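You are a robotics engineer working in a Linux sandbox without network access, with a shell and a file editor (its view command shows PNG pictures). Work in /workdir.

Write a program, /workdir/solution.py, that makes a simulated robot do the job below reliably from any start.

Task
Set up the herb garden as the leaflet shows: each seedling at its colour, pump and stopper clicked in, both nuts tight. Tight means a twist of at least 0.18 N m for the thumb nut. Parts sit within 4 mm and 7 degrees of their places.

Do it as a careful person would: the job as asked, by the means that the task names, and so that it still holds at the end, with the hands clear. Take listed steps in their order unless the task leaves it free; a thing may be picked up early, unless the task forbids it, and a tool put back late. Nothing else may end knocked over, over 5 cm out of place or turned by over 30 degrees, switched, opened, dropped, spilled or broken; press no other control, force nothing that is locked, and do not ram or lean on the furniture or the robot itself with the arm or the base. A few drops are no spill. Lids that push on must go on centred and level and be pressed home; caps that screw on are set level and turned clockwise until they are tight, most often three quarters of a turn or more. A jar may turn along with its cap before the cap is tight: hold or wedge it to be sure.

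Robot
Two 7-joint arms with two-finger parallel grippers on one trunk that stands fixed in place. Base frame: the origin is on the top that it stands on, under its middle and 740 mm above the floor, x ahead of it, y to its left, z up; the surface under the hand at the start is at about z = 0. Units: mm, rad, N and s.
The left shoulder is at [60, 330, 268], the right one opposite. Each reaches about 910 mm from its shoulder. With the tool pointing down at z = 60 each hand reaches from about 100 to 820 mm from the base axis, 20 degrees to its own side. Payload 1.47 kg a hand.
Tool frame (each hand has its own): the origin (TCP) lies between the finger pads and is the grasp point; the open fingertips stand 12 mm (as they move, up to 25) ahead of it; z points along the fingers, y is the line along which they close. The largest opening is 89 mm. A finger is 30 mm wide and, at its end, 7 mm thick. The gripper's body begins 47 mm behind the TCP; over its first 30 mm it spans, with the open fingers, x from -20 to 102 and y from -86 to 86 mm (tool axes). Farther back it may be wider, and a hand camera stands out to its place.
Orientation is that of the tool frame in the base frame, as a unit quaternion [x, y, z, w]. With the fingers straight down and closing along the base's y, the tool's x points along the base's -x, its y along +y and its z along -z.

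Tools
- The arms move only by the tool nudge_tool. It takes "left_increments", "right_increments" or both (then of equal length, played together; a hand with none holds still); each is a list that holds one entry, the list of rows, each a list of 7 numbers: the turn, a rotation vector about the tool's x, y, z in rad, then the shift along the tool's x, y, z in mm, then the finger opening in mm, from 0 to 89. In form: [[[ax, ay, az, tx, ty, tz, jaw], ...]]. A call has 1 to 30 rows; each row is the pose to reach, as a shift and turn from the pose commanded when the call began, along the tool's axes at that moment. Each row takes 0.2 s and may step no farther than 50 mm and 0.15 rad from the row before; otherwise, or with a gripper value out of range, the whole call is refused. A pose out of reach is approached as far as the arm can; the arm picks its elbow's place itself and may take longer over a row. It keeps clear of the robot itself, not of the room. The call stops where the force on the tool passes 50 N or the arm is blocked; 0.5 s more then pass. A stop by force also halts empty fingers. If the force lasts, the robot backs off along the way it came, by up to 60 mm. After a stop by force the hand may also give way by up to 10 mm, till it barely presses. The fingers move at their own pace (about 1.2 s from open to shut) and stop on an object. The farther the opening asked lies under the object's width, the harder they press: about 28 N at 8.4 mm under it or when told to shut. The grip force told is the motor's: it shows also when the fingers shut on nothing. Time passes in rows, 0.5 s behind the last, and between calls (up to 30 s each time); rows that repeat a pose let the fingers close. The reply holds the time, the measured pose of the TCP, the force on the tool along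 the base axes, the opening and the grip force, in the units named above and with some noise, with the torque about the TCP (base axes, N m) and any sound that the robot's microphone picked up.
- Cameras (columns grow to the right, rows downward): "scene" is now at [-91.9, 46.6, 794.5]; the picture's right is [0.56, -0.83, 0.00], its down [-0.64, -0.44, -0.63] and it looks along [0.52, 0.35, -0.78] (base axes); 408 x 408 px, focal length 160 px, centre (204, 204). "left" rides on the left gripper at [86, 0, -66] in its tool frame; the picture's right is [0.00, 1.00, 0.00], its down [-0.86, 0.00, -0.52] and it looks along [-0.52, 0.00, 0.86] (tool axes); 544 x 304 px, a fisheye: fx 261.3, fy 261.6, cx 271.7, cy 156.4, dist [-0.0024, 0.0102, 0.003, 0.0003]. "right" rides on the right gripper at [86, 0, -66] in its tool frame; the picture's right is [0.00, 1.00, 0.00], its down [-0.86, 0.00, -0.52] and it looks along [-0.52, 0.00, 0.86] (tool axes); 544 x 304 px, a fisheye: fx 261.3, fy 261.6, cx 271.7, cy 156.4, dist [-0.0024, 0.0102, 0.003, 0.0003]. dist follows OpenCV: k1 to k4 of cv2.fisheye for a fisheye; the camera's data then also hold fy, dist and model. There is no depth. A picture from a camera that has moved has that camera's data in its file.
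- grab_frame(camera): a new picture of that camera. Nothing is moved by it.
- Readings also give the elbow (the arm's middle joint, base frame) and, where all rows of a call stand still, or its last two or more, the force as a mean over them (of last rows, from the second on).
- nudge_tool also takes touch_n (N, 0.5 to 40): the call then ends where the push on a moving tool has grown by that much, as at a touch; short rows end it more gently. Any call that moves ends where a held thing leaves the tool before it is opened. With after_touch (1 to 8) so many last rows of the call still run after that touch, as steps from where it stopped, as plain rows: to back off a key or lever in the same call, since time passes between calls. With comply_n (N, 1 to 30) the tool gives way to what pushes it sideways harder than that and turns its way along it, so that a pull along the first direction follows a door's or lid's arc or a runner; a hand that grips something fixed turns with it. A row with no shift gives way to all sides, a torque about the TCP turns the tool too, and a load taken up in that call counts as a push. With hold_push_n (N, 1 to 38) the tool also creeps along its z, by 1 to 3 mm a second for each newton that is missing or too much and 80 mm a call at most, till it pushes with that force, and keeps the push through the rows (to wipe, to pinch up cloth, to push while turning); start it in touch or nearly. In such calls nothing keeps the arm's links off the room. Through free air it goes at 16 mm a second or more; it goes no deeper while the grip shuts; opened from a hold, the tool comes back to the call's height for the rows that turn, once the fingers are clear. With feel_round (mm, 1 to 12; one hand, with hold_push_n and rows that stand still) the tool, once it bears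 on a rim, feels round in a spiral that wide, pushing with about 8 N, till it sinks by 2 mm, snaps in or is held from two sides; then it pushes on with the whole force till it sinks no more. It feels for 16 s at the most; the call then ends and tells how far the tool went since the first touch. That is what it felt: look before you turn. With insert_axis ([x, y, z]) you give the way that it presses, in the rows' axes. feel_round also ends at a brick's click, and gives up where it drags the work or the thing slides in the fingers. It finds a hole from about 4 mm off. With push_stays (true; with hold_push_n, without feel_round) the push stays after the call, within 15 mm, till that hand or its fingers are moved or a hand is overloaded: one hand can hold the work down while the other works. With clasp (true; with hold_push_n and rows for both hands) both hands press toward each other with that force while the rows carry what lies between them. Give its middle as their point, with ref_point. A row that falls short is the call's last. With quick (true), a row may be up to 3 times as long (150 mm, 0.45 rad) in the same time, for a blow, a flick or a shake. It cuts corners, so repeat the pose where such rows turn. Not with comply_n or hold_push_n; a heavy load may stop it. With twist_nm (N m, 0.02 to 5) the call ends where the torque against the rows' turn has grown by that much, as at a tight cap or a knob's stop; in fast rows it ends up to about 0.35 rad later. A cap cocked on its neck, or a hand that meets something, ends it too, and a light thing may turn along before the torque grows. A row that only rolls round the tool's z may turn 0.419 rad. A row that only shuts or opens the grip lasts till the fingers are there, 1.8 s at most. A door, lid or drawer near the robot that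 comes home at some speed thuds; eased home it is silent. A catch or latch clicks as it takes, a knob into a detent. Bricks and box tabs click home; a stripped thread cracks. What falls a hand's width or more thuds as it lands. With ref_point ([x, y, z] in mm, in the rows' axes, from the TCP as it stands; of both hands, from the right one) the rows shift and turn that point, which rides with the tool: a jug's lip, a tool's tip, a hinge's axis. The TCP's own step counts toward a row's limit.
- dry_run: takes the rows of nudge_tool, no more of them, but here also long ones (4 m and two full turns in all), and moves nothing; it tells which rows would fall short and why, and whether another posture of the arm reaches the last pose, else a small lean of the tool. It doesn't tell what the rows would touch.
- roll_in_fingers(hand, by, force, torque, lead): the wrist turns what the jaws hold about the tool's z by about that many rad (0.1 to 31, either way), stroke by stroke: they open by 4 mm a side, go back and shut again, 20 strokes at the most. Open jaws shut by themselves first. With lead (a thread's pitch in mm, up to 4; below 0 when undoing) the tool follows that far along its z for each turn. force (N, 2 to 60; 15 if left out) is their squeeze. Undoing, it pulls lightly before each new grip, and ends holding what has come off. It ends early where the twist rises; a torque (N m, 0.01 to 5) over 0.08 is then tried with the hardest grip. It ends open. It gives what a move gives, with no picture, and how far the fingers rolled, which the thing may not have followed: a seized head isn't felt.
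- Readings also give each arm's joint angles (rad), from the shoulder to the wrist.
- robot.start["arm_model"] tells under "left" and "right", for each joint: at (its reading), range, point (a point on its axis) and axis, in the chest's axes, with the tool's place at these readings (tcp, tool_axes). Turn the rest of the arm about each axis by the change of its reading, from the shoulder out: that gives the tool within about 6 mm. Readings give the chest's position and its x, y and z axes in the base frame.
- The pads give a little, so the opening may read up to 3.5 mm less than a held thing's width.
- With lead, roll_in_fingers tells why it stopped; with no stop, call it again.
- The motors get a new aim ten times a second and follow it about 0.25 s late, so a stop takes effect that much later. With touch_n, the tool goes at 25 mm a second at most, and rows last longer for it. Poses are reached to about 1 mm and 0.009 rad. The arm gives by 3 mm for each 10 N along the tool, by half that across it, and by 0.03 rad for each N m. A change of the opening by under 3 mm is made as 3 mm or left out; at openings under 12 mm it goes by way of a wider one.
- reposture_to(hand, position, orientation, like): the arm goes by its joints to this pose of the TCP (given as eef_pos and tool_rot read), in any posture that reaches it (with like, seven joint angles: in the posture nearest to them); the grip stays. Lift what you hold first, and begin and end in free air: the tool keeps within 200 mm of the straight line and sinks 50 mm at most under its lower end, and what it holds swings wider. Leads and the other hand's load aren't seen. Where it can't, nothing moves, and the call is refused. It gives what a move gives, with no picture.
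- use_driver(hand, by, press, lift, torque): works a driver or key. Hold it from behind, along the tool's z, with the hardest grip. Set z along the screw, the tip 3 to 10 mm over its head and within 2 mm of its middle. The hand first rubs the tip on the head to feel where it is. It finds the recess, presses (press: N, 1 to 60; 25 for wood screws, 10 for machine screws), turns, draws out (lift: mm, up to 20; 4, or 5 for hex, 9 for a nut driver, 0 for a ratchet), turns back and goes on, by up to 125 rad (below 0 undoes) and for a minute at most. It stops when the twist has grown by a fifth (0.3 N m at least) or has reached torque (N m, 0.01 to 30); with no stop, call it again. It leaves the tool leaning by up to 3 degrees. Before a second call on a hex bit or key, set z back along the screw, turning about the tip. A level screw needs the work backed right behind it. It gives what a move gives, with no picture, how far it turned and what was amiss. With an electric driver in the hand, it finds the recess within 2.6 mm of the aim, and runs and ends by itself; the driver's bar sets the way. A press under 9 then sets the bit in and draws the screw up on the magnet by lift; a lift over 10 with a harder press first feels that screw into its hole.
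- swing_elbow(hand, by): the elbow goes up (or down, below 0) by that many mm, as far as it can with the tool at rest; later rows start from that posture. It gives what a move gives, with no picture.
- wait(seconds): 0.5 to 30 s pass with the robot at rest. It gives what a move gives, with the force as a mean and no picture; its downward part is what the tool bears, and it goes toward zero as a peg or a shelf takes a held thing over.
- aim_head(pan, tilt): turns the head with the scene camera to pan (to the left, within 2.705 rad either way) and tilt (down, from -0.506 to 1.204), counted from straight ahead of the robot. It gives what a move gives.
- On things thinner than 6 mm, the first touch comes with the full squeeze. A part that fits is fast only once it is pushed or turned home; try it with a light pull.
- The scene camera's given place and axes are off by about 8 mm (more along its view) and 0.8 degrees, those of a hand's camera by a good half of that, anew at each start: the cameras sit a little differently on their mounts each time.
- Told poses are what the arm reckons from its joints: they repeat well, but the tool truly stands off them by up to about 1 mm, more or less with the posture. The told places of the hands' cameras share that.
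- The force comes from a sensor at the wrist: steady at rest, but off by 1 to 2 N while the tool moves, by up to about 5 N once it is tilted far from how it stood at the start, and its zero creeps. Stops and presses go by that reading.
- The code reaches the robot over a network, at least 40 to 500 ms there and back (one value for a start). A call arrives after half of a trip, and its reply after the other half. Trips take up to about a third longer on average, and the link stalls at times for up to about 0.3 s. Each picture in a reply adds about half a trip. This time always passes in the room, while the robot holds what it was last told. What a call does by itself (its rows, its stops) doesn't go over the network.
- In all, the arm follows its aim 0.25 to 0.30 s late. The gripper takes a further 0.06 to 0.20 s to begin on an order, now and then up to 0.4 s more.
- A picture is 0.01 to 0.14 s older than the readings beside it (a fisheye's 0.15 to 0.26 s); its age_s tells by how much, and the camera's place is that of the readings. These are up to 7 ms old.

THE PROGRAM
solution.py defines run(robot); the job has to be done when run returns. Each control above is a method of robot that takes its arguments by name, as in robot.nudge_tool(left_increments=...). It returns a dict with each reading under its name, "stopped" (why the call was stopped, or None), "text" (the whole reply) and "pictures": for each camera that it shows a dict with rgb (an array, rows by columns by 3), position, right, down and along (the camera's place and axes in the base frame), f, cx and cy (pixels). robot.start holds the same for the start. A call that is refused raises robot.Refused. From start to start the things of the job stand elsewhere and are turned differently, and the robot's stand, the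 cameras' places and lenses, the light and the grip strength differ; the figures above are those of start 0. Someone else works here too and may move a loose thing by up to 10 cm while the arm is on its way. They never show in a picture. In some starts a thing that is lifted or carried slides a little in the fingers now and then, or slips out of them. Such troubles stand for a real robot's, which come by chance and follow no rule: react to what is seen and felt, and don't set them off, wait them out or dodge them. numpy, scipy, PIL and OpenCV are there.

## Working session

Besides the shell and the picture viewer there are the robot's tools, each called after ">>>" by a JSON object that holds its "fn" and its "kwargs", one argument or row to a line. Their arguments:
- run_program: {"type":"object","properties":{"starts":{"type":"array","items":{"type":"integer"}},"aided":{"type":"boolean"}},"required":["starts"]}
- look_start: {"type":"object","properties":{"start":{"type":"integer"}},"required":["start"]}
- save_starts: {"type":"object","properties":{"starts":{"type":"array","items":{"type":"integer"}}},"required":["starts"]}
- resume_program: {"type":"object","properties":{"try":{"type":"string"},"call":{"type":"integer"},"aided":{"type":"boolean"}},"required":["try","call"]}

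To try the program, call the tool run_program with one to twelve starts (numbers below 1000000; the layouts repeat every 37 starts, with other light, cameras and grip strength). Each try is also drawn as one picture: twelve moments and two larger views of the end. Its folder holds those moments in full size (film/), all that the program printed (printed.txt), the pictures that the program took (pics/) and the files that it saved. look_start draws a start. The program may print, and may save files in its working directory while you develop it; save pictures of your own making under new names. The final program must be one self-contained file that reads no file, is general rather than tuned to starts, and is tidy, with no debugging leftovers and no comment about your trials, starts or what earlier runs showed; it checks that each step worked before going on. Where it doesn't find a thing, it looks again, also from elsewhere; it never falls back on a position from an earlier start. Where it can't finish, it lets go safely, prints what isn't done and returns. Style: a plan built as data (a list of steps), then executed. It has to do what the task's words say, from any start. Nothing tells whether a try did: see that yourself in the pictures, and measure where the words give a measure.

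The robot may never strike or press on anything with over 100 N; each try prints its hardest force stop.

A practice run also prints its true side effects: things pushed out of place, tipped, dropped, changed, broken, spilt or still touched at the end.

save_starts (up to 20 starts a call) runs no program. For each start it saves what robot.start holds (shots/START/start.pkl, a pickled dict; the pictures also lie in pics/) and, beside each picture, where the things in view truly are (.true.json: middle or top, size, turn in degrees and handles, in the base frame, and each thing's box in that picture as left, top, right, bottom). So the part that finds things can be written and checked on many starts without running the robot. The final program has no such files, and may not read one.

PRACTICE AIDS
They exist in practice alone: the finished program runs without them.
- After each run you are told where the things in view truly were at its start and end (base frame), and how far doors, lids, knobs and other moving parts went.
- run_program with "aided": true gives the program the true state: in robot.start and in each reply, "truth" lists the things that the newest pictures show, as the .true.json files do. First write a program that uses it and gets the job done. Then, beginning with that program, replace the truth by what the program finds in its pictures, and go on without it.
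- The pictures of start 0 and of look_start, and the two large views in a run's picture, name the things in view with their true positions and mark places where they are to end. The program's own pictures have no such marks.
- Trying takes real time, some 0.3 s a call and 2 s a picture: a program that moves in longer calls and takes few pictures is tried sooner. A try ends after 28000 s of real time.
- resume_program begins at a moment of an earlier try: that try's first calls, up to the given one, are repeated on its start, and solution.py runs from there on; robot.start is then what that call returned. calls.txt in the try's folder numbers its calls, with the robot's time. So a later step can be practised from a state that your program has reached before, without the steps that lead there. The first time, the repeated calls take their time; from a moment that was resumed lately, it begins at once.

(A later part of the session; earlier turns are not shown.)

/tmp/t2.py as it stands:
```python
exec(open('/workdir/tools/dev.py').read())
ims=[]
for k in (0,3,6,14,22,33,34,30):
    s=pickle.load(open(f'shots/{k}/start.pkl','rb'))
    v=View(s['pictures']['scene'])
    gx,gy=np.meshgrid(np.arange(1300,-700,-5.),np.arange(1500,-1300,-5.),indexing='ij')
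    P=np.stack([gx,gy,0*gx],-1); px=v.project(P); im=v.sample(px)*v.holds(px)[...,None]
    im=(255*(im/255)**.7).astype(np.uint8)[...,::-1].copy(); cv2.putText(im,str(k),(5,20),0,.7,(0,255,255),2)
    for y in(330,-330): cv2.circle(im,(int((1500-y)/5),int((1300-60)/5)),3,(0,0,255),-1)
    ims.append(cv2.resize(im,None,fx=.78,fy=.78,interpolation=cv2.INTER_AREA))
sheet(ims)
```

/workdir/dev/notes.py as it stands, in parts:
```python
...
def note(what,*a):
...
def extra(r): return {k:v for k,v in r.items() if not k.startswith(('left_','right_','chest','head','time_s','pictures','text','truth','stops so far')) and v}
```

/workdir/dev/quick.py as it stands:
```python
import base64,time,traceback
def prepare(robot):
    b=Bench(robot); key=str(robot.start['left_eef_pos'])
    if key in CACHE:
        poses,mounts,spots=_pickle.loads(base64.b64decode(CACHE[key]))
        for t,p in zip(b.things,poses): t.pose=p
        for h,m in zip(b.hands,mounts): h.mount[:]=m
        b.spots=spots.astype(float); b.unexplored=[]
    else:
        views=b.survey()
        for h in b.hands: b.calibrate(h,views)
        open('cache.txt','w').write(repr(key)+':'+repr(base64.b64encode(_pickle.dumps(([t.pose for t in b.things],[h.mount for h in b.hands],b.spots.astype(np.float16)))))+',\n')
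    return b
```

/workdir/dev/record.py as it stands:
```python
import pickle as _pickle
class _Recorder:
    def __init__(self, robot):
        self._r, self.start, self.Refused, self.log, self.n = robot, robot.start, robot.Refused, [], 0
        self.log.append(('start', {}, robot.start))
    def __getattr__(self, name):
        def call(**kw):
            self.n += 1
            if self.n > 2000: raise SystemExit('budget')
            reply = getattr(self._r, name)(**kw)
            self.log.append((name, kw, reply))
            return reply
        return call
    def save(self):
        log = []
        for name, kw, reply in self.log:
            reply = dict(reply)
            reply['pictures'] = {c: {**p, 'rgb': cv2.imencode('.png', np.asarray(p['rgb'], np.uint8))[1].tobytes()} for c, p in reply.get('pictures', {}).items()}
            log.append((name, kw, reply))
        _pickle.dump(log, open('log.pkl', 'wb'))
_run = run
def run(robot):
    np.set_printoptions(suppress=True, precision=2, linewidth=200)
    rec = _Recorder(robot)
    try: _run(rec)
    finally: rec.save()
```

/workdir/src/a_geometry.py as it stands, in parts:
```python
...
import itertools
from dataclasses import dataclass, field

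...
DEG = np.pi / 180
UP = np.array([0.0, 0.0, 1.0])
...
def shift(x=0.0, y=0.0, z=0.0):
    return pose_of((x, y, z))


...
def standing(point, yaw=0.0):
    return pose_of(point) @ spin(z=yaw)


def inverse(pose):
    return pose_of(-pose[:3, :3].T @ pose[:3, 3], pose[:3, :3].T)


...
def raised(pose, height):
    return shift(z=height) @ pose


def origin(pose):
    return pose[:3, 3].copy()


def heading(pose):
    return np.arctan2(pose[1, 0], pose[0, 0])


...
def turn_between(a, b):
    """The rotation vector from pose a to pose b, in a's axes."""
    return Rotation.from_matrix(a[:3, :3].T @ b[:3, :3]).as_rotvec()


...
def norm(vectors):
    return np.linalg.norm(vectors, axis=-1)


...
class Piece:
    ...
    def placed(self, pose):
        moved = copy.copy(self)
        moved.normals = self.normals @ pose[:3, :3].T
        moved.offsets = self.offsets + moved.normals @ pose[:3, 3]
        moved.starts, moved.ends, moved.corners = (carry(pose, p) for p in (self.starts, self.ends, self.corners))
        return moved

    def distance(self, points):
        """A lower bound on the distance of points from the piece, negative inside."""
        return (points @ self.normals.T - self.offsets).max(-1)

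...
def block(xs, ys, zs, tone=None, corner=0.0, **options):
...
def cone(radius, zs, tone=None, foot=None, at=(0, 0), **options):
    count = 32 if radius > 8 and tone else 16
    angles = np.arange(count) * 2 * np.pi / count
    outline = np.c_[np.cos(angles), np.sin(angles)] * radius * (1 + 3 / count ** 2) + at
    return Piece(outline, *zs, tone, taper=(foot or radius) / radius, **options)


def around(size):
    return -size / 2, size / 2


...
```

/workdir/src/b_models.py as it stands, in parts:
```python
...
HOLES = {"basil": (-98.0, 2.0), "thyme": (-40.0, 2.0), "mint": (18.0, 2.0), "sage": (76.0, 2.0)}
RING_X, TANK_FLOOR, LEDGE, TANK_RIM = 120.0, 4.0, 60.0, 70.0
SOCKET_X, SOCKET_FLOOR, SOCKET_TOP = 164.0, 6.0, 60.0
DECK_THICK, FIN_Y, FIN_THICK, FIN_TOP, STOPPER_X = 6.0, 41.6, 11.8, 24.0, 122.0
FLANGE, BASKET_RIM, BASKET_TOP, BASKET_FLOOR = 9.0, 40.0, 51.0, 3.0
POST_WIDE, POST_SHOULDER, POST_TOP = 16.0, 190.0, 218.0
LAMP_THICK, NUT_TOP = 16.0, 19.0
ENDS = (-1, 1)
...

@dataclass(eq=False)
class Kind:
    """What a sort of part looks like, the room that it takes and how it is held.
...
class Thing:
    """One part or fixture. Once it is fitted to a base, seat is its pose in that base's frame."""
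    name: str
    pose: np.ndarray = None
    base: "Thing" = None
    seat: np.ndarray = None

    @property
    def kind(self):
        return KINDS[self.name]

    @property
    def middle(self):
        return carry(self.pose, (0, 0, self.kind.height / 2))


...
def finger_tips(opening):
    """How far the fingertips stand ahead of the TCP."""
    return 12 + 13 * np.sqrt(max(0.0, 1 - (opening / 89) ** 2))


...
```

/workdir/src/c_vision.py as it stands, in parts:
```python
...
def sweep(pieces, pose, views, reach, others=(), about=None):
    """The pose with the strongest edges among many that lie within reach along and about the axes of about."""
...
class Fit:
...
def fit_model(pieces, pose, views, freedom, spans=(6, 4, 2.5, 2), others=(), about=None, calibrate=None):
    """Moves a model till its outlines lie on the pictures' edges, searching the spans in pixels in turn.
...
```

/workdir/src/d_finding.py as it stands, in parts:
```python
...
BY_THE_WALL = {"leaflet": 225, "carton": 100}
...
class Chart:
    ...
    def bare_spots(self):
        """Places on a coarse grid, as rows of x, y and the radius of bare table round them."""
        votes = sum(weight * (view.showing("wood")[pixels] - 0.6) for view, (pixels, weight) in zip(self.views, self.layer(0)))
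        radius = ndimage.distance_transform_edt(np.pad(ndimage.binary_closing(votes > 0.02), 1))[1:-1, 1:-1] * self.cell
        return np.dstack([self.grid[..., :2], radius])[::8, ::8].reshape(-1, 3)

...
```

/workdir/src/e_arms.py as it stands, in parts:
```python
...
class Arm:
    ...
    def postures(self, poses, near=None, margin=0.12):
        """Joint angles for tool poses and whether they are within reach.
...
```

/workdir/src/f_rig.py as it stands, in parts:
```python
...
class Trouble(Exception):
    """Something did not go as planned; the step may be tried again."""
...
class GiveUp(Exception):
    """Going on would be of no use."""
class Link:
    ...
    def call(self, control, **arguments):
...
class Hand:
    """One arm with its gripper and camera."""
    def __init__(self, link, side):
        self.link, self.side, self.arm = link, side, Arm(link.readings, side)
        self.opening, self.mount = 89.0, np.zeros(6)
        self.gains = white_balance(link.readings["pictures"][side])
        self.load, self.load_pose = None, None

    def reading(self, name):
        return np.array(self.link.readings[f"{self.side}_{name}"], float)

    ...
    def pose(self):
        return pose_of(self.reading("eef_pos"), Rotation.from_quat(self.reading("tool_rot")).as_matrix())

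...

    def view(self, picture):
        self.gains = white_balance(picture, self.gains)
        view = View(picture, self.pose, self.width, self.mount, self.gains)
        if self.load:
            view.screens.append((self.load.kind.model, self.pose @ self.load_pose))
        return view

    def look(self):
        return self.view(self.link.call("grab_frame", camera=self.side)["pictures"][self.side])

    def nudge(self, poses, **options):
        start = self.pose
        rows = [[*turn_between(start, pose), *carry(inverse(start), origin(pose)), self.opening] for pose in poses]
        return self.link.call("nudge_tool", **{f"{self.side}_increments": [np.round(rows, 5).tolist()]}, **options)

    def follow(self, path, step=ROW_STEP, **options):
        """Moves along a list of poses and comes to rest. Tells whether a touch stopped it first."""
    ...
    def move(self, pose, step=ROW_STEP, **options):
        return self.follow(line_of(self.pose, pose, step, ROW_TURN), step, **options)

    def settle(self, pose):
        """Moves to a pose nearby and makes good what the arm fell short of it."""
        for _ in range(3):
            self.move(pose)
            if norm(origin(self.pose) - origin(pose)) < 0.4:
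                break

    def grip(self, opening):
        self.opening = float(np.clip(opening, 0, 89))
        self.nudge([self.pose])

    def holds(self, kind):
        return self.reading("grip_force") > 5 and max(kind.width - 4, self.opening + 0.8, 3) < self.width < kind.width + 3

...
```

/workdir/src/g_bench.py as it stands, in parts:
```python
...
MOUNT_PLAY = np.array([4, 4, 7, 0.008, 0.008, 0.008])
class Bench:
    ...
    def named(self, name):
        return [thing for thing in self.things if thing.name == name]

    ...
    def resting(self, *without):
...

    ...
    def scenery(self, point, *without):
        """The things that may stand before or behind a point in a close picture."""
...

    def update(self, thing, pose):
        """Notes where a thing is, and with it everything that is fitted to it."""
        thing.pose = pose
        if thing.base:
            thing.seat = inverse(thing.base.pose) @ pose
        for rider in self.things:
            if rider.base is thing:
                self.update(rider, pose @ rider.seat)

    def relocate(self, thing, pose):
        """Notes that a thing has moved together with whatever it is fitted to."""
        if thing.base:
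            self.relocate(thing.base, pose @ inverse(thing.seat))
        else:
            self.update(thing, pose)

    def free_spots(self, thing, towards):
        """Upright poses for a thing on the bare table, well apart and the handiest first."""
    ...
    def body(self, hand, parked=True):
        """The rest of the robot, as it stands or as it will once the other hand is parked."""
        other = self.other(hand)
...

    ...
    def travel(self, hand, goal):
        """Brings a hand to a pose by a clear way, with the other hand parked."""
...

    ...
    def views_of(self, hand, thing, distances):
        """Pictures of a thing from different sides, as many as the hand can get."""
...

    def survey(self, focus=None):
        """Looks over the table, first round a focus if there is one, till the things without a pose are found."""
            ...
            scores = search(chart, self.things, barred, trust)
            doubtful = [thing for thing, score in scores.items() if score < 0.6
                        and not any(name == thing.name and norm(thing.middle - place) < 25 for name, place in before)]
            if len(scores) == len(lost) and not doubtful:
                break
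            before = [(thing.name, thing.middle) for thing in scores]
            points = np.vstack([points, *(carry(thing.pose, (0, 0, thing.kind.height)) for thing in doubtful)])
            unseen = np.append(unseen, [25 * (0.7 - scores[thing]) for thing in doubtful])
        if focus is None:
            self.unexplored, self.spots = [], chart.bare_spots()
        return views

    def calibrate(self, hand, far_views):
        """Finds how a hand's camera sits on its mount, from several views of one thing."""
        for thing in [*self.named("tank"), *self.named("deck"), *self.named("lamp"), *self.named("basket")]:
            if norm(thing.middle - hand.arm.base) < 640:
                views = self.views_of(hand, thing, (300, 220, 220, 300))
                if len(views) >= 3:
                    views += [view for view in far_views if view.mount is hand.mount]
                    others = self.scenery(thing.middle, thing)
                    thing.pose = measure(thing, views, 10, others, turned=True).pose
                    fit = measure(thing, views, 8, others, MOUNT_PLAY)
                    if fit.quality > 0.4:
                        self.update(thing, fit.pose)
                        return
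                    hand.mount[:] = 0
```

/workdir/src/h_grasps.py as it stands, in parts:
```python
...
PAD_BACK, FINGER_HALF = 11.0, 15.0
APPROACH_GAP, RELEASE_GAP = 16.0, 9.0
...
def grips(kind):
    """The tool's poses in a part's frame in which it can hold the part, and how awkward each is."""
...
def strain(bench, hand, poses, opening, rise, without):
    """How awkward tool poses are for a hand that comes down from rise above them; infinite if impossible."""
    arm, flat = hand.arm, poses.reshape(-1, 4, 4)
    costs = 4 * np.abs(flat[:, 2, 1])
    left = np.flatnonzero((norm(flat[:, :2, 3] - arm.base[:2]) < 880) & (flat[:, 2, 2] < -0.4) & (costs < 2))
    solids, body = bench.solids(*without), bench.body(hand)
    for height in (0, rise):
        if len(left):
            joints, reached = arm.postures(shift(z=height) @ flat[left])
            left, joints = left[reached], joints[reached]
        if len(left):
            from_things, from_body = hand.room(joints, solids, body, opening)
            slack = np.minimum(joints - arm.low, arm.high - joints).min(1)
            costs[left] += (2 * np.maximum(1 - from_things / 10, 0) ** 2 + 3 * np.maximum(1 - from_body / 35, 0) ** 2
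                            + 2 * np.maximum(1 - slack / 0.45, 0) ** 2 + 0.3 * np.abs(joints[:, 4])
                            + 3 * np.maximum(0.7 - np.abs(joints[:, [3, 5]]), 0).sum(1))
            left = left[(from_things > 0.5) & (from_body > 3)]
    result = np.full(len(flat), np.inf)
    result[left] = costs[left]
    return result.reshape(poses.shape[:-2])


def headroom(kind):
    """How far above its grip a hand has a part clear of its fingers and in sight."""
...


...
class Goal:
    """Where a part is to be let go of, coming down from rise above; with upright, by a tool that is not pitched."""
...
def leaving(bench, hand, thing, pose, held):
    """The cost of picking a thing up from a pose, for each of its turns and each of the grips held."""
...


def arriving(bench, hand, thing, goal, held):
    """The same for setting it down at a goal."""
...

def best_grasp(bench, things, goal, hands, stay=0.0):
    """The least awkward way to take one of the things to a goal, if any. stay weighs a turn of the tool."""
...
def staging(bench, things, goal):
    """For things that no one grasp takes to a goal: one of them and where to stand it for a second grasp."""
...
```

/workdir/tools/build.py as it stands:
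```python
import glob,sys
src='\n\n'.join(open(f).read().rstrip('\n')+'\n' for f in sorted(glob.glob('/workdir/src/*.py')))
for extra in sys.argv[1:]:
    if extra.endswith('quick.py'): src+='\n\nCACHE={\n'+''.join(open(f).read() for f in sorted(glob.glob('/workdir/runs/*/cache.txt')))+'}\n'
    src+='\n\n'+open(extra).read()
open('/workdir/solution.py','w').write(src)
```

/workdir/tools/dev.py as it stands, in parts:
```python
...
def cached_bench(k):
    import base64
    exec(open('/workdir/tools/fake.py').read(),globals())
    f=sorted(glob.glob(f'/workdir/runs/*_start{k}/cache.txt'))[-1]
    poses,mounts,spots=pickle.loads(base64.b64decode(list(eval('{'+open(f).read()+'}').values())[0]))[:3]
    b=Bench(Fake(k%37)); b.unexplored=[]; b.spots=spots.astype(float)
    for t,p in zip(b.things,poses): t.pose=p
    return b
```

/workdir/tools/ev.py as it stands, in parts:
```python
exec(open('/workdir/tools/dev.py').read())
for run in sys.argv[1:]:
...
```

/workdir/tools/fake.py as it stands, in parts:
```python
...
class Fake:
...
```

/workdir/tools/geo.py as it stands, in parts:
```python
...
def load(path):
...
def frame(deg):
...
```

```bash
cd /workdir; python3 - <<'E'
def sub(f,a,b,n=1):
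    s=open(f).read(); assert a in s,(f,a); open(f,'w').write(s.replace(a,b,n))
sub('src/f_rig.py','''    def grip(self, opening):''','''    def rise(self, height):
        """Goes straight up, slowly at first, as far as the arm reaches."""
        start = self.pose
        with contextlib.suppress(NoWay):
            self.follow([raised(start, part) for part in (2, 5, 9, 15, 25, 40, 60) if part < height] + [raised(start, height)], 25)

    @contextlib.contextmanager
    def dipping(self):
        """Whatever happens meanwhile, the hand comes back up to its present height."""
        height = self.pose[2, 3]
        try:
            yield
        finally:
            if self.pose[2, 3] < height - 2:
                self.rise(height - self.pose[2, 3])

    def grip(self, opening):''')
sub('src/f_rig.py','''    def view(self, picture):''','''    @property
    def force(self):
        return self.reading("contact_force")

    def view(self, picture):''')
sub('src/f_rig.py','''        self.load, self.load_pose = None, None
''','''        self.load, self.load_pose, self.setbacks = None, None, []
''')
sub('src/h_grasps.py','''    costs = 4 * np.abs(flat[:, 2, 1])
    left = np.flatnonzero((norm(flat[:, :2, 3] - arm.base[:2]) < 880) & (flat[:, 2, 2] < -0.4) & (costs < 2))
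''','''    costs = 4 * np.abs(flat[:, 2, 1])
    left = np.flatnonzero((norm(flat[:, :2, 3] - arm.base[:2]) < 880) & (flat[:, 2, 2] < -0.4) & (costs < 2))
    for setback in hand.setbacks:
        costs += 3 * np.exp(-np.sum(((flat - setback)[:, :3] / (0.9, 0.9, 0.9, 70)) ** 2, (1, 2)))
''')
sub('src/g_bench.py','''        if focus is None:
            self.unexplored, self.spots = [], chart.bare_spots()
        return views
''','''        if focus is None:
            self.unexplored, self.spots = [], chart.bare_spots()
        for thing in lost:
            if thing.pose is None:
                raise GiveUp(f"the {thing.name} was not found")
        return views

    def explore(self):
        """Finds everything, and the spots of bare table that are clear of the wooden rests under the parts."""
        views = self.survey()
        for hand in self.hands:
            views += self.calibrate(hand, views)
        for thing in self.things:
            if thing.name not in BY_THE_WALL:
                thing.pose = measure(thing, views, 8, self.scenery(thing.middle, thing), turned=True).pose
            if thing.kind.support:
                footprint = thing.kind.hull[0].placed(standing(origin(thing.pose) * (1, 1, 0) - UP, heading(thing.pose)))
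                self.spots[:, 2] = np.minimum(self.spots[:, 2], footprint.distance(self.spots * (1, 1, 0)) - 25)

    def seek(self, thing):
        """Finds a thing again that is not where it was taken to be."""
        focus = thing.middle * (1, 1, 0)
        if thing.base or thing.kind.reach > 40:
            hand = min(self.hands, key=lambda hand: norm(focus - hand.arm.base) + 400 * bool(hand.load))
            if views := self.views_of(hand, thing, (320, 280)):
                fit = measure(thing, views, 25, self.scenery(focus, thing))
                if fit.quality > 0.4:
                    return self.relocate(thing, fit.pose)
        if thing.base or any(rider.base is thing for rider in self.things):
            raise Trouble(f"the {thing.name} cannot be made out")
        thing.pose = None
        self.doubts.append(focus)
        self.survey(focus)
''')
sub('src/g_bench.py','''        """Finds how a hand's camera sits on its mount, from several views of one thing."""''','''        """Finds how a hand's camera sits on its mount from several views of one thing, and returns those."""''')
sub('src/g_bench.py','''                    views += [view for view in far_views if view.mount is hand.mount]
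                    others = self.scenery(thing.middle, thing)
                    thing.pose = measure(thing, views, 10, others, turned=True).pose
                    fit = measure(thing, views, 8, others, MOUNT_PLAY)
                    if fit.quality > 0.4:
                        self.update(thing, fit.pose)
                        return
                    hand.mount[:] = 0
''','''                    own = views + [view for view in far_views if view.mount is hand.mount]
                    others = self.scenery(thing.middle, thing)
                    thing.pose = measure(thing, own, 10, others, turned=True).pose
                    fit = measure(thing, own, 8, others, MOUNT_PLAY)
                    if fit.quality > 0.4:
                        thing.pose = fit.pose
                        return views
                    hand.mount[:] = 0
        return []
''')
sub('src/b_models.py','''@dataclass(eq=False)
class Thing:''','''STUD = [block((-16, 16), around(46), (-1, 0), "white", drawn=False), cone(4, (0, 0.1), "black"), cone(2.8, (0, STUD_TOP), "grey")]


@dataclass(eq=False)
class Thing:''')
sub('src/b_models.py','LAMP_THICK, NUT_TOP = 16.0, 19.0','LAMP_THICK, STUD_TOP, NUT_TOP = 16.0, 12.0, 19.0')
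E
cat > src/i_job.py <<'E'
# ---------------------------------------------------------------- handling parts

SLIDE = np.array([7, 0.5, 7, 0, 0.4, 0])
SEEN = 0.25


class Missing(Trouble):
    """A thing is not where it was taken to be."""

    def __init__(self, thing):
        super().__init__(f"the {thing.name} is not where it was")
        self.thing = thing


class Worker:
    """Picks parts up, carries them and lets go of them."""

    def __init__(self, bench):
        self.bench = bench

    def hover(self, hand, tool, height):
        """Brings a hand to a height above a tool pose, or as near to that as it reaches."""
        bench = self.bench
        poses = np.array([raised(tool, height * share) for share in (1, 0.85, 0.7, 0.55)])
        joints, reached = hand.arm.postures(poses)
        goal = poses[np.argmax(reached & (hand.room(joints, [], bench.body(hand), hand.width)[1] > 3))]
        try:
            if norm((origin(goal) - origin(hand.pose))[:2]) > 20 or norm(turn_between(goal, hand.pose)) > 0.3:
                bench.travel(hand, goal)
            elif goal[2, 3] > hand.pose[2, 3] - 5:
                hand.move(goal)
            else:
                hand.descend(goal)
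        except NoWay:
            hand.setbacks.append(tool)
            raise

    def locate(self, thing, view, slack, turned=False):
        fit = measure(thing, [view], slack, self.bench.scenery(thing.middle, thing), turned=turned)
        note("locate", thing, fit)
        if fit.quality < SEEN:
            raise Missing(thing)
        self.bench.relocate(thing, fit.pose)

    def mind_neighbours(self, thing, view):
        """Measures the small things round a thing anew, as far as a view shows them."""
        for other in self.bench.resting(thing):
            if other.base is None and other.kind.reach < 40 and norm((other.middle - thing.middle)[:2]) < thing.kind.reach + 120:
                fit = measure(other, [view], 8, self.bench.scenery(other.middle, other))
                if fit.quality > 0.5 and fit.count > 30:
                    note("locate", other, fit)
                    other.pose = fit.pose

    def fetch(self, things, goal):
        """Takes one of the things into a hand that can bring it to a goal, by way of the table if need be."""
        grasp = best_grasp(self.bench, things, goal, self.bench.hands)
        if grasp is None:
            thing, spot = staging(self.bench, things, goal)
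            self.stand(self.pick(best_grasp(self.bench, [thing], spot, self.bench.hands), spot), spot)
            grasp = best_grasp(self.bench, [thing], goal, self.bench.hands)
        return self.pick(grasp, goal)

    def pick(self, grasp, goal):
        if grasp is None:
            raise Trouble("the part is out of reach")
        hand, thing, kind = grasp.hand, grasp.thing, grasp.thing.kind
        note("pick", grasp)
        hand.grip(kind.width + APPROACH_GAP)
        for height, slack in ((headroom(kind) + 70, 14), (headroom(kind), 4)):
            self.hover(hand, grasp.tool, height)
            view = hand.look()
            self.locate(thing, view, slack, turned=slack > 10)
            if slack > 10:
                self.mind_neighbours(thing, view)
            grasp = best_grasp(self.bench, [thing], goal, [hand], stay=3)
            if grasp is None:
                raise Trouble(f"the {thing.name} needs another grasp")
        self.hover(hand, grasp.tool, headroom(kind))
        with hand.dipping():
            try:
                hand.descend(grasp.tool)
            except Trouble:
                hand.setbacks.append(grasp.tool)
                raise
            hand.grip(kind.width - kind.squeeze)
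            note("gripped", hand, grasp.tool)
            if not hand.holds(kind):
                hand.grip(kind.width + APPROACH_GAP)
                raise Trouble(f"the fingers missed the {thing.name}")
            hand.load, hand.load_pose = thing, inverse(hand.pose) @ thing.pose @ grasp.turn
            hand.load_pose[1, 3] = inverse(grasp.grip)[1, 3]
        return hand

    def check_load(self, hand, view):
        """Notes it if the load has slid in the fingers."""
        thing, tool, model = hand.load, hand.pose, hand.load.kind.model
        if not hand.holds(thing.kind):
            raise Trouble(f"the {thing.name} has slipped out of the fingers")
        held, others = tool @ hand.load_pose, self.bench.scenery(origin(tool))
        pads = tool @ shift(z=finger_tips(hand.width) - PAD_BACK)
        steady = fit_model(model, held, [view], np.array([1, 0.5, 0, 0, 0.01, 0]), (3, 2, 2), others, pads)
        slid = fit_model(model, sweep(model, held, [view], SLIDE, others, pads), [view], SLIDE / 5, (3, 2, 2), others, pads)
        note("load", hand, steady)
        note("load", hand, slid)
        if slid.quality > max(steady.quality + 0.25, 0.4):
            hand.load_pose = inverse(tool) @ slid.pose
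            view.screens[-1] = model, slid.pose

    def aim(self, hand, goal):
        """The turn of a goal's pose at which a hand best sets down its load, if there is one."""
        costs = arriving(self.bench, hand, hand.load, goal, inverse(hand.load_pose)[None])[:, 0]
        return hand.load.kind.turns[np.argmin(costs)] if np.isfinite(costs.min()) else None

    def release(self, hand):
        thing = hand.load
        thing.pose, hand.load = hand.pose @ hand.load_pose, None
        hand.grip(max(hand.width + RELEASE_GAP, 16))
        hand.rise(headroom(thing.kind))

    def stand(self, hand, spot=None):
        """Stands the load on the table, at a spot or on the nearest one that is free."""
        thing = hand.load
        spots = [spot] if spot else (Goal(pose, headroom(thing.kind)) for pose in self.bench.free_spots(thing, origin(hand.pose)))
        for spot in spots:
            if (turn := self.aim(hand, spot)) is not None:
                break
        else:
            raise Trouble(f"there is no room to put the {thing.name} down")
        self.hover(hand, spot.pose @ turn @ inverse(hand.load_pose), spot.rise)
        self.check_load(hand, hand.look())
        with hand.dipping():
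            if hand.lower(spot.pose @ turn @ inverse(hand.load_pose), 8) > 8:
                self.bench.spots[norm(self.bench.spots[:, :2] - spot.pose[:2, 3]) < 60, 2] = 0
                raise Trouble(f"the {thing.name} met something on the table")
            self.release(hand)
        thing.pose = standing(origin(thing.pose) * (1, 1, 0), heading(thing.pose))
E
python3 - <<'E'
def sub(f,a,b,n=1):
    s=open(f).read(); assert a in s,(f,a); open(f,'w').write(s.replace(a,b,n))
sub('/workdir/src/f_rig.py','''    def settle(self, pose):
        """Moves to a pose nearby and makes good what the arm fell short of it."""
        for _ in range(3):
            self.move(pose)
            if norm(origin(self.pose) - origin(pose)) < 0.4:
                break
''','''    def descend(self, pose):
        """Goes down to a pose, ready to stop at anything in the way."""
        if self.move(pose, step=5, touch_n=6) and self.pose[2, 3] > pose[2, 3] + 2:
            raise Trouble(f"the {self.side} hand met something at {origin(self.pose).round()}")

    def settle(self, pose):
        """Makes good what the arm fell short of a pose."""
        for _ in range(2):
            if norm(origin(self.pose) - origin(pose)) > 0.4 or norm(turn_between(self.pose, pose)) > 0.004:
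                self.move(pose, step=5, touch_n=6)

    def lower(self, pose, start):
        """Lowers the load, slowly from a height above a tool pose on, till it bears. Returns how far above the pose that is."""
        if self.pose[2, 3] < pose[2, 3] + start - 2 or not self.move(raised(pose, start), step=5, touch_n=5):
            self.settle(raised(pose, min(start, self.pose[2, 3] - pose[2, 3])))
            self.move(raised(pose, -6), step=1.5, touch_n=4)
        note("lowered", self, pose)
        return self.pose[2, 3] - pose[2, 3]

    def feel(self, force, radius):
        """Feels round for the opening under the load. Tells whether the load sank or is held from two sides."""
        down = (self.pose[:3, :3].T @ -UP).tolist()
        reply = self.nudge([self.pose] * 2, hold_push_n=force, feel_round=radius, insert_axis=down)
        note("felt", self, self.pose, extra(reply))
        return bool(reply["stopped"])

    def ease(self):
        """Comes up till the tool no longer presses."""
        for _ in range(5):
            if self.force[2] > 3:
                self.nudge([shift(*self.force * (0.1, 0.1, 0.4)) @ self.pose] * 3)
''')
E
cat > src/j_steps.py <<'E'
# ---------------------------------------------------------------- the steps of the leaflet

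PRESS_LIMIT, TIGHT = 45.0, 0.25
ATTEMPTS = 8


def set_in(hand, tool, depth):
    """Lowers the load into a loose seat, feeling for the opening where it catches."""
    for radius in (4, 4, 7, 0):
        above = hand.lower(tool, depth + 5)
        if above < 3 + depth / 6:
            return
        if radius:
            hand.feel(8, radius)
            tool = raised(hand.pose, tool[2, 3] - hand.pose[2, 3])
    raise Trouble(f"the {hand.load.name} does not go in")


def drop_in(hand, tool, depth):
    """Holds the load well inside its opening, from where it settles by itself."""
    if hand.move(raised(tool, depth + 5), step=5, touch_n=5) or hand.move(tool, step=4, touch_n=4):
        note("touched", hand, tool)
        if hand.pose[2, 3] > tool[2, 3] + 6:
            raise Trouble(f"the {hand.load.name} does not go in")


def click_in(hand, tool, depth):
    """Presses the load home, harder and harder, till it clicks."""
    hand.link.sounds = ""
    if hand.lower(tool, depth + 5) > depth - 2.5:
        hand.feel(8, 4)
    for _ in range(16):
        if hand.link.sounds or hand.force[2] > PRESS_LIMIT or hand.pose[2, 3] < tool[2, 3] - 7:
            break
        push = np.clip((PRESS_LIMIT + 2 - hand.force[2]) / 2, 1, 3.5)
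        reply = hand.nudge([shift(*0.15 * hand.force[:2], -push) @ hand.pose] * 3)
        note("press", hand, tool, extra(reply))
    hand.ease()
    note("eased", hand, tool)
    if not hand.link.sounds:
        raise Trouble(f"the {hand.load.name} does not click in")


def screw_on(hand, tool, depth):
    raise NotImplementedError


@dataclass
class Step:
    """One part, its seat on a base, how it gets there and from how far above the seat it is guided in.

    looks are the heights for pictures on the way; a part that hides its base has it measured beforehand instead.
    drop is the height at which it is let go of, and mark is a model of what shows the seat itself.
    """
    part: str
    base: str
    seat: np.ndarray
    fit: Callable
    depth: float
    looks: tuple
    hides: bool = False
    drop: float = 0.0
    mark: list = None


PLAN = [
    Step("pump", "tank", shift(RING_X, 0, TANK_FLOOR), click_in, 8, (85, 22)),
    Step("deck", "tank", shift(z=LEDGE), set_in, 10, (60,), hides=True),
    Step("stopper", "deck", shift(STOPPER_X, 0, DECK_THICK - FLANGE), click_in, 9, (60, 25)),
    *(Step("basket", "deck", shift(*hole, DECK_THICK - BASKET_RIM), drop_in, 30, (70, 45), drop=10.5) for hole in HOLES.values()),
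    *(Step(herb, "deck", shift(*hole, DECK_THICK - BASKET_RIM + BASKET_FLOOR), set_in, 25, (95, 62)) for herb, hole in HOLES.items()),
    *(Step("post", "tank", shift(end * SOCKET_X, 0, SOCKET_FLOOR), set_in, 54, (90, 66)) for end in ENDS),
    Step("lamp", "tank", shift(z=SOCKET_FLOOR + POST_SHOULDER), set_in, 28, (60,), hides=True),
    *(Step("nut", "lamp", shift(end * SOCKET_X, 0, LAMP_THICK), screw_on, STUD_TOP, (70, 45), mark=STUD) for end in ENDS),
]


class Fitting:
    """One step of the plan under way. An attempt goes on from wherever the one before was cut short."""

    def __init__(self, worker, step):
        self.worker, self.bench, self.step = worker, worker.bench, step
        self.base = self.bench.named(step.base)[0]
        self.part, self.misses = None, 0

    @property
    def goal(self):
        return Goal(raised(self.base.pose @ self.step.seat, self.step.drop), self.step.looks[0], self.step.fit is screw_on)

    def attempt(self):
        if self.part is None:
            hand = self.holder()
            turn = self.worker.aim(hand, self.goal)
            if turn is None:
                self.misses = 2
                raise Trouble(f"the {self.step.part} cannot reach its place as it is held")
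            self.place(hand, turn)
        self.inspect()

    def holder(self):
        """The hand with the part in it. A part that has missed its seat twice is put down and taken anew."""
        for hand in self.bench.hands:
            if hand.load and self.misses < 2:
                return hand
            if hand.load:
                self.worker.stand(hand)
        loose = [thing for thing in self.bench.named(self.step.part) if thing.base is None]
        if self.step.hides:
            self.preview(loose)
        self.misses = 0
        return self.worker.fetch(loose, self.goal)

    def preview(self, loose):
        grasp = best_grasp(self.bench, loose, self.goal, self.bench.hands)
        hand = grasp.hand if grasp else min(self.bench.hands, key=lambda hand: norm(self.base.middle - hand.arm.base))
        if views := self.bench.views_of(hand, self.base, (260, 260)):
            fit = measure(self.base, views, 6, self.bench.scenery(self.base.middle, self.base))
            note("locate", self.base, fit)
            if fit.quality < SEEN:
                raise Missing(self.base)
            self.bench.relocate(self.base, fit.pose)

    def place(self, hand, turn):
        step, worker, part = self.step, self.worker, hand.load
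        for height in step.looks:
            worker.hover(hand, self.goal.pose @ turn @ inverse(hand.load_pose), height)
            view = hand.look()
            worker.check_load(hand, view)
            if not step.hides:
                worker.locate(self.base, view, 8 if height == step.looks[0] else 3)
        seat = self.goal.pose
        if step.mark:
            fit = fit_model(step.mark, seat, [view], np.array([2.0, 2, 0, 0, 0, 0]), (5, 3, 2, 2))
            note("locate", Thing("stud", seat), fit)
            seat = fit.pose if fit.quality > SEEN else seat
        tool = seat @ turn @ inverse(hand.load_pose)
        worker.hover(hand, tool, step.looks[-1])
        with hand.dipping():
            self.misses += 1
            step.fit(hand, tool, step.depth)
            worker.release(hand)
        self.hand, self.part, part.base = hand, part, self.base
        self.bench.update(part, self.base.pose @ step.seat @ turn)

    def inspect(self):
        """Makes sure by a picture that the part sits in its seat."""
        part, hand = self.part, self.hand
        hand.rise(40)
        view = hand.look()
        with contextlib.suppress(Missing):
            self.worker.locate(self.base, view, 6)
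        fit = measure(part, [view], 3, self.bench.scenery(part.middle, part))
        note("locate", part, fit)
        if fit.quality > SEEN:
            self.bench.update(part, fit.pose)

    def recover(self, trouble):
        """Finds what has slipped out of the fingers or is not where it was."""
        for hand in self.bench.hands:
            if hand.load and not hand.holds(hand.load.kind):
                part, hand.load = hand.load, None
                part.pose = standing(origin(hand.pose) * (1, 1, 0))
                self.bench.seek(part)
        if isinstance(trouble, Missing):
            self.bench.seek(trouble.thing)


def carry_out(worker, step):
    fitting, trouble = Fitting(worker, step), None
    for _ in range(ATTEMPTS):
        try:
            if trouble:
                fitting.recover(trouble)
            return fitting.attempt()
        except Trouble as error:
            trouble = error
            note("TROUBLE", trouble)
            print(f"{step.part}: {trouble}")
    raise GiveUp(str(trouble))
E
sed -i 's/^from dataclasses import dataclass, field/from dataclasses import dataclass\nfrom typing import Callable/' src/a_geometry.py
cat > dev/exp6.py <<'E'
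def truth_of(hand,name):
    r=hand.link.call("grab_frame",camera=hand.side)
    T=[t for t in r.get('truth',[]) if name in t['name'] or 'post' in t['name']]
    T=[(t['name'][-4:],t['centre'],t['yaw'],t['tilt']) for t in T if norm(np.array(t['centre'][:2])-origin(hand.pose)[:2])<60]
    note('truth',T)
def screw(hand,tool,depth):
    truth_of(hand,'nut')
    above=hand.lower(tool,depth+4); truth_of(hand,'nut')
    if above>depth-2 and hand.link.calls%2:
        hand.feel(6,3); truth_of(hand,'nut')
    axis=(hand.load_pose[:3,3]*(1,1,0)).tolist()
    for k in range(4):
        room=hand.link.readings.get(f"{hand.side} joints allow a turn about the tool's z of",[0])[0]
        if room<1.0: break
        rows=[[0,0,a,0,0,0,hand.opening] for a in (.2,.4,.6,.8,.8)]
        r=hand.link.call('nudge_tool',**{hand.side+'_increments':[rows]},hold_push_n=5,ref_point=axis)
        note('turned',hand,tool,extra(r))
    truth_of(hand,'nut')
    hand.ease()
    t=hand.move(raised(hand.pose,4),step=0.7,touch_n=3); note('pulled',hand,tool,t); truth_of(hand,'nut')
    hand.lower(tool,depth+4)
    for k in range(3):
        r=hand.link.call("roll_in_fingers",hand=hand.side,by=15,force=20,torque=0.25,lead=1.0)
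        note('rolled',hand,tool,extra(r),hand.joints); truth_of(hand,'nut')
        if r['stopped']: break
screw_on=screw
for s in PLAN[-2:]: s.fit=screw
def run(robot):
    b=prepare(robot); w=Worker(b)
    for step in PLAN[-5:]:
        note('STEP',step.part,round(time.process_time()))
        try: carry_out(w,step)
        except GiveUp as e: print(e); break
E
sed -i 's/        views=b.survey()/        b.explore()/; /for h in b.hands: b.calibrate/d' dev/quick.py
cat > /tmp/t.py <<'E'
exec(open('/workdir/tools/dev.py').read()); exec(open('/workdir/tools/fake.py').read())
os.chdir('/tmp'); exec(open('/workdir/dev/notes.py').read()); import time,traceback
b=cached_bench(6)
Hand.look=lambda s:type('V',(),{'screens':[0],'mount':s.mount,'tool':s.pose})()
measure=lambda thing,*a,**k:Fit(thing.pose,1,1,np.zeros(6)); fit_model=lambda m,p,*a,**k:Fit(p,1,1,np.zeros(6)); Hand.holds=lambda s,k:True; sweep=lambda m,p,*a:p
Fake.roll_in_fingers=lambda s,**k:s.reply(stopped='the twist rose')
_r=Fake.reply; Fake.reply=lambda s,**k:_r(s,heard='snap',**k)
w=Worker(b)
for step in PLAN:
    t=time.time()
    carry_out(w,step)
    print(step.part,b.link.calls,b.link.readings['time_s'],round(time.time()-t,1))
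E
python3 /tmp/t.py 2>&1 | tail -30
```

```text
pump 41 81.2 12.2
deck 64 124.2 1.5
stopper 87 167.4 0.5
basket 108 205.6 2.0
basket 129 243.8 1.6
basket 148 278.0 1.5
basket 169 316.0 1.2
basil 190 359.6 1.1
thyme 211 402.4 1.3
mint 232 446.2 1.0
sage: no hand can take the sage to its place
sage: no hand can take the sage to its place
sage: no hand can take the sage to its place
sage: no hand can take the sage to its place
sage: no hand can take the sage to its place
sage: no hand can take the sage to its place
sage: no hand can take the sage to its place
sage: no hand can take the sage to its place
Traceback (most recent call last):
  File "/tmp/t.py", line 11, in <module>
    carry_out(w,step)
    ~~~~~~~~~^^^^^^^^
  File "/workdir/src/j_steps.py", line 179, in carry_out
    raise GiveUp(str(trouble))
GiveUp: no hand can take the sage to its place
```

```bash
cd /workdir; cat >> /tmp/t.py <<'E'
E
sed 's/^    carry_out(w,step)/    if step.part=="sage": break\n    carry_out(w,step)/' /tmp/t.py > /tmp/t2.py; cat >> /tmp/t2.py <<'E'
F=Fitting(w,step); th=b.named('sage')[0]; held,c=grips(th.kind); print(origin(th.pose),origin(F.goal.pose),heading(F.goal.pose)/DEG,len(held))
for h in b.hands:
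    print(h.side,arriving(b,h,th,F.goal,held).min(0),leaving(b,h,th,th.pose,held).min(0))
for t in b.things: print(t.name,origin(t.pose))
E
python3 /tmp/t2.py 2>&1 | tail -24; grep -A6 'STEP sage' runs/016_start6/notes.txt | cut -c1-200
```

```text
thyme 211 402.4 1.4
mint 232 446.2 1.1
[ 670.2  -463.39    2.33] [ 319.21 -293.93   48.27] -53.15861767048695 13
left [inf inf inf inf inf inf inf inf inf inf inf inf inf] [inf inf inf inf inf inf inf inf inf inf inf inf inf]
right [inf inf inf inf inf inf inf inf inf inf inf inf inf] [0.52 0.45 0.35 0.25 0.12 0.06 0.   0.01 0.1  0.25 0.35 0.45 0.52]
lamp [481.83 -73.04  20.53]
deck [ 272.04 -234.31   60.  ]
tank [ 272.04 -234.31   37.3 ]
carton [1099.19 -384.25    0.  ]
leaflet [554.4  -24.33   0.  ]
stopper [ 345.19 -331.95   59.38]
sage [ 670.2  -463.39    2.33]
mint [ 284.43 -247.52   52.59]
thyme [ 249.66 -201.1    53.56]
basil [ 214.88 -154.68   53.57]
basket [ 319.21 -293.93   52.94]
basket [ 249.66 -201.1    52.94]
basket [ 214.88 -154.68   52.94]
basket [ 284.43 -247.52   52.94]
pump [ 343.99 -330.35   38.81]
nut [ 666.89 -232.33    0.  ]
nut [ 632.24 -289.41    0.  ]
post [181.33 184.07   6.01]
post [138.12 141.23   6.01]
 373   625 STEP sage 70
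 373   625 pick sage right c1.1 pitch 10 at [670.2 -463.4 2.3]
 378   632 locate sage q0.64 n89 [0.0 -3.3 0.4][0.0 0.0 0.0] at [672.5 -465.7 2.7] sp[0.4 0.2 0.9 0.0 0.0 0.0]
 380   633 locate sage q0.64 n215 [0.0 -0.0 0.4][0.0 0.0 0.0] at [672.5 -465.7 3.2] sp[0.3 0.1 0.6 0.0 0.0 0.0]
 383   639 gripped right p[674.7 -466.5 80.4] F[0.3 0.1 -0.9] M[0.00 0.05 0.01] w32.3 g18.3 off[0.0 -0.1 -0.6] 
 385   642 lifted right p[674.6 -466.5 147.5] F[0.2 -0.1 -1.4] M[0.04 0.03 0.02] w32.3 g17.6 
 390   649 load sage q0.61 n129 [0.2 -0.2 -1.0][-0.3 2.0 0.0] sp[0.6 0.2 0.7 0.4 0.7 1.1]
```

```bash
cd /workdir; python3 - <<'E'
def sub(f,a,b,n=1):
    s=open(f).read(); assert a in s,(f,a); open(f,'w').write(s.replace(a,b,n))
sub('src/g_bench.py','''    def update(self, thing, pose):
        """Notes where a thing is, and with it everything that is fitted to it."""
        thing.pose = pose
        if thing.base:
            thing.seat = inverse(thing.base.pose) @ pose
        for rider in self.things:
            if rider.base is thing:
                self.update(rider, pose @ rider.seat)

    def relocate(self, thing, pose):
        """Notes that a thing has moved together with whatever it is fitted to."""
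        if thing.base:
            self.relocate(thing.base, pose @ inverse(thing.seat))
        else:
            self.update(thing, pose)
''','''    def relocate(self, thing, pose):
        """Notes that a thing has moved, and with it all that is fitted together with it."""
        motion = pose @ np.linalg.inv(thing.pose)
        for member in self.things:
            if member.root is thing.root:
                member.pose = motion @ member.pose
''')
sub('src/b_models.py','''    """One part or fixture. Once it is fitted to a base, seat is its pose in that base's frame."""
    name: str
    pose: np.ndarray = None
    base: "Thing" = None
    seat: np.ndarray = None
''','''    """One part or fixture, and the base to which it has been fitted."""
    name: str
    pose: np.ndarray = None
    base: "Thing" = None

    @property
    def root(self):
        return self.base.root if self.base else self
''')
sub('src/j_steps.py','''        self.hand, self.part, part.base = hand, part, self.base
        self.bench.update(part, self.base.pose @ step.seat @ turn)
''','''        self.hand, self.part = hand, part
        part.base, part.pose = self.base, self.base.pose @ step.seat @ turn
''')
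sub('src/j_steps.py','self.bench.update(part, fit.pose)','part.pose = fit.pose')
E
python3 /tmp/t.py 2>&1 | tail -18
```

```text
post 294 576.6 0.6
lamp 318 622.6 1.6
Traceback (most recent call last):
  File "/tmp/t.py", line 11, in <module>
    carry_out(w,step)
    ~~~~~~~~~^^^^^^^^
  File "/workdir/src/j_steps.py", line 174, in carry_out
    return fitting.attempt()
           ~~~~~~~~~~~~~~~^^
  File "/workdir/src/j_steps.py", line 97, in attempt
    self.place(hand, turn)
    ~~~~~~~~~~^^^^^^^^^^^^
  File "/workdir/src/j_steps.py", line 140, in place
    step.fit(hand, tool, step.depth)
    ~~~~~~~~^^^^^^^^^^^^^^^^^^^^^^^^
  File "/workdir/src/j_steps.py", line 45, in screw_on
    raise NotImplementedError
NotImplementedError
```

```bash
cd /workdir; python3 tools/build.py dev/notes.py dev/quick.py dev/exp6.py dev/record.py; python3 -c "import ast;ast.parse(open('solution.py').read())"
```

```text
(no output)
```

>>> {"fn": "run_program", "kwargs": {
  "starts": [2,6,23],
  "aided": true
}}

```text
start 2: the program ran to its end; ended at 362 s after 212 calls; force stops 1, the hardest at 50 N; side effects: herb nut1 is still touched; herb lamp is still touched; picture: runs/017_start2/film.png
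truly, at the start (base frame, mm): herb garden tank middle [297.0, 259.0, 35.0], turned -97.0 degrees; planting deck middle [386.0, 560.0, 26.0], turned -7.0 degrees; net basket middle [235.0, -62.0, 26.0], turned -10.0 degrees; basil seedling middle [360.0, -155.0, 47.0], turned -91.0 degrees; net basket middle [134.0, -43.0, 26.0], turned 179.0 degrees; thyme seedling middle [252.0, -153.0, 47.0], turned -91.0 degrees; net basket middle [333.0, -259.0, 26.0], turned -3.0 degrees; mint seedling middle [498.0, -197.0, 43.0], turned -147.0 degrees; net basket middle [544.0, -100.0, 26.0], turned -3.0 degrees; sage seedling middle [306.0, -154.0, 47.0], turned -91.0 degrees; lamp post middle [149.0, 682.0, 115.0], turned -61.0 degrees; lamp post middle [205.0, 713.0, 115.0], turned -61.0 degrees; grow lamp middle [452.0, 280.0, 22.0], turned 99.0 degrees; water pump middle [254.0, 22.0, 23.0], turned -58.0 degrees; thumb nut middle [401.0, 36.0, 10.0], turned -113.0 degrees; thumb nut middle [557.0, -20.0, 10.0], turned 93.0 degrees
truly, at the end (base frame, mm): herb garden tank middle [298.0, 300.0, 35.0], turned -97.0 degrees; planting deck middle [386.0, 560.0, 26.0], turned -7.0 degrees; net basket middle [235.0, -62.0, 26.0], turned -10.0 degrees; basil seedling middle [360.0, -155.0, 47.0], turned -91.0 degrees; net basket middle [134.0, -43.0, 26.0], turned 179.0 degrees; thyme seedling middle [252.0, -153.0, 47.0], turned -91.0 degrees; net basket middle [333.0, -259.0, 26.0], turned -3.0 degrees; mint seedling middle [498.0, -197.0, 43.0], turned -147.0 degrees; net basket middle [544.0, -100.0, 26.0], turned -3.0 degrees; sage seedling middle [306.0, -154.0, 47.0], turned -91.0 degrees; lamp post middle [279.0, 137.0, 115.0], turned -97.0 degrees; lamp post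 middle [60.0, 808.0, 398.0], turned -5.0 degrees; grow lamp middle [48.0, 656.0, 327.0], turned 81.0 degrees; water pump middle [254.0, 22.0, 23.0], turned -58.0 degrees; thumb nut middle [401.0, 36.0, 10.0], turned -113.0 degrees; thumb nut middle [61.0, 733.0, 477.0], turned 79.0 degrees
nut: the left hand fell short of [317. 421. 247.]
nut: stopped (left hand): the force on the tool passed its limit at 50 N (the readings are from after the stop); the commanded pose is now the measured one
nut: the lamp is not where it was
nut: the lamp cannot be made out
nut: the lamp is not where it was
nut: the lamp cannot be made out
nut: the lamp is not where it was
nut: the lamp cannot be made out
the lamp cannot be made out

start 6: the program ran to its end; ended at 313 s after 174 calls; force stops 0; side effects: none; picture: runs/017_start6/film.png
truly, at the start (base frame, mm): herb garden tank middle [272.0, -234.0, 35.0], turned -53.0 degrees; planting deck middle [216.0, 80.0, 26.0], turned 46.0 degrees; net basket middle [469.0, -474.0, 26.0], turned 144.0 degrees; basil seedling middle [776.0, -487.0, 43.0], turned -115.0 degrees; net basket middle [486.0, -577.0, 26.0], turned -95.0 degrees; thyme seedling middle [636.0, -503.0, 47.0], turned -45.0 degrees; net basket middle [670.0, -574.0, 26.0], turned -162.0 degrees; mint seedling middle [847.0, -376.0, 43.0], turned -109.0 degrees; net basket middle [576.0, -352.0, 26.0], turned -71.0 degrees; sage seedling middle [674.0, -465.0, 47.0], turned -45.0 degrees; lamp post middle [138.0, 146.0, 115.0], turned -49.0 degrees; lamp post middle [186.0, 188.0, 115.0], turned -49.0 degrees; grow lamp middle [486.0, -71.0, 22.0], turned -47.0 degrees; water pump middle [519.0, -387.0, 17.0], turned 130.0 degrees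; thumb nut middle [636.0, -289.0, 10.0], turned -104.0 degrees; thumb nut middle [673.0, -230.0, 10.0], turned 63.0 degrees
truly, at the end (base frame, mm): herb garden tank middle [272.0, -234.0, 35.0], turned -53.0 degrees; planting deck middle [216.0, 80.0, 26.0], turned 46.0 degrees; net basket middle [469.0, -474.0, 26.0], turned 144.0 degrees; basil seedling middle [776.0, -487.0, 43.0], turned -115.0 degrees; net basket middle [486.0, -577.0, 26.0], turned -95.0 degrees; thyme seedling middle [636.0, -503.0, 47.0], turned -45.0 degrees; mint seedling middle [847.0, -376.0, 43.0], turned -109.0 degrees; net basket middle [576.0, -352.0, 26.0], turned -71.0 degrees; sage seedling middle [674.0, -465.0, 47.0], turned -45.0 degrees; lamp post middle [174.0, -102.0, 115.0], turned -53.0 degrees; lamp post middle [186.0, 188.0, 115.0], turned -48.0 degrees; grow lamp middle [486.0, -71.0, 22.0], turned -47.0 degrees; water pump middle [519.0, -387.0, 17.0], turned 130.0 degrees; thumb nut middle [636.0, -289.0, 10.0], turned -104.0 degrees; thumb nut middle [673.0, -230.0, 10.0], turned 63.0 degrees; filler stopper middle [698.0, -340.0, 13.0], turned 107.0 degrees
post: stopped in row 10 (left hand): the held thing left the tool; the commanded pose is now the measured one
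post: the fingers missed the post
post: the fingers missed the post
post: the fingers missed the post
post: the fingers missed the post
post: the fingers missed the post
post: the fingers missed the post
post: the fingers missed the post
the fingers missed the post

start 23: the program ran to its end; ended at 507 s after 243 calls; force stops 0; side effects: none; picture: runs/017_start23/film.png
truly, at the start (base frame, mm): herb garden tank middle [130.0, 203.0, 35.0], turned 0.0 degrees; planting deck middle [285.0, 490.0, 25.0], turned 12.0 degrees; net basket middle [167.0, 62.0, 26.0], turned 0.0 degrees; basil seedling middle [352.0, -205.0, 47.0], turned -90.0 degrees; net basket middle [258.0, -134.0, 26.0], turned -104.0 degrees; thyme seedling middle [146.0, -237.0, 43.0], turned -88.0 degrees; net basket middle [536.0, -197.0, 26.0], turned 6.0 degrees; mint seedling middle [348.0, -340.0, 43.0], turned 25.0 degrees; net basket middle [415.0, -97.0, 26.0], turned 173.0 degrees; sage seedling middle [455.0, -262.0, 43.0], turned -179.0 degrees; lamp post middle [350.0, 655.0, 115.0], turned -124.0 degrees; lamp post middle [404.0, 620.0, 115.0], turned -124.0 degrees; grow lamp middle [439.0, 201.0, 19.0], turned 81.0 degrees; water pump middle [194.0, -103.0, 17.0], turned -95.0 degrees; thumb nut middle [472.0, -37.0, 10.0], turned -2.0 degrees; thumb nut middle [490.0, -90.0, 10.0], turned -148.0 degrees
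truly, at the end (base frame, mm): herb garden tank middle [131.0, 202.0, 35.0], turned 1.0 degrees; planting deck middle [285.0, 490.0, 25.0], turned 12.0 degrees; net basket middle [167.0, 62.0, 26.0], turned 0.0 degrees; basil seedling middle [352.0, -205.0, 47.0], turned -90.0 degrees; net basket middle [258.0, -134.0, 26.0], turned -104.0 degrees; thyme seedling middle [146.0, -237.0, 43.0], turned -88.0 degrees; net basket middle [536.0, -197.0, 26.0], turned 6.0 degrees; mint seedling middle [348.0, -340.0, 43.0], turned 25.0 degrees; net basket middle [415.0, -97.0, 26.0], turned 173.0 degrees; sage seedling middle [455.0, -262.0, 43.0], turned -179.0 degrees; lamp post middle [312.0, 380.0, 8.0], turned 45.0 degrees; lamp post middle [-33.0, 200.0, 115.0], turned 91.0 degrees; grow lamp middle [426.0, 205.0, 15.0], turned 84.0 degrees; water pump middle [194.0, -103.0, 17.0], turned -95.0 degrees; thumb nut middle [472.0, -37.0, 10.0], turned -2.0 degrees; thumb nut middle [490.0, -90.0, 10.0], turned -148.0 degrees
post: the post does not go in
post: the post does not go in
post: the fingers missed the post
post: the fingers missed the post
post: the fingers missed the post
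post: the fingers missed the post
post: the post is not where it was
post: the fingers missed the post
post: the post is not where it was
post: the post is not where it was
the post is not where it was
```

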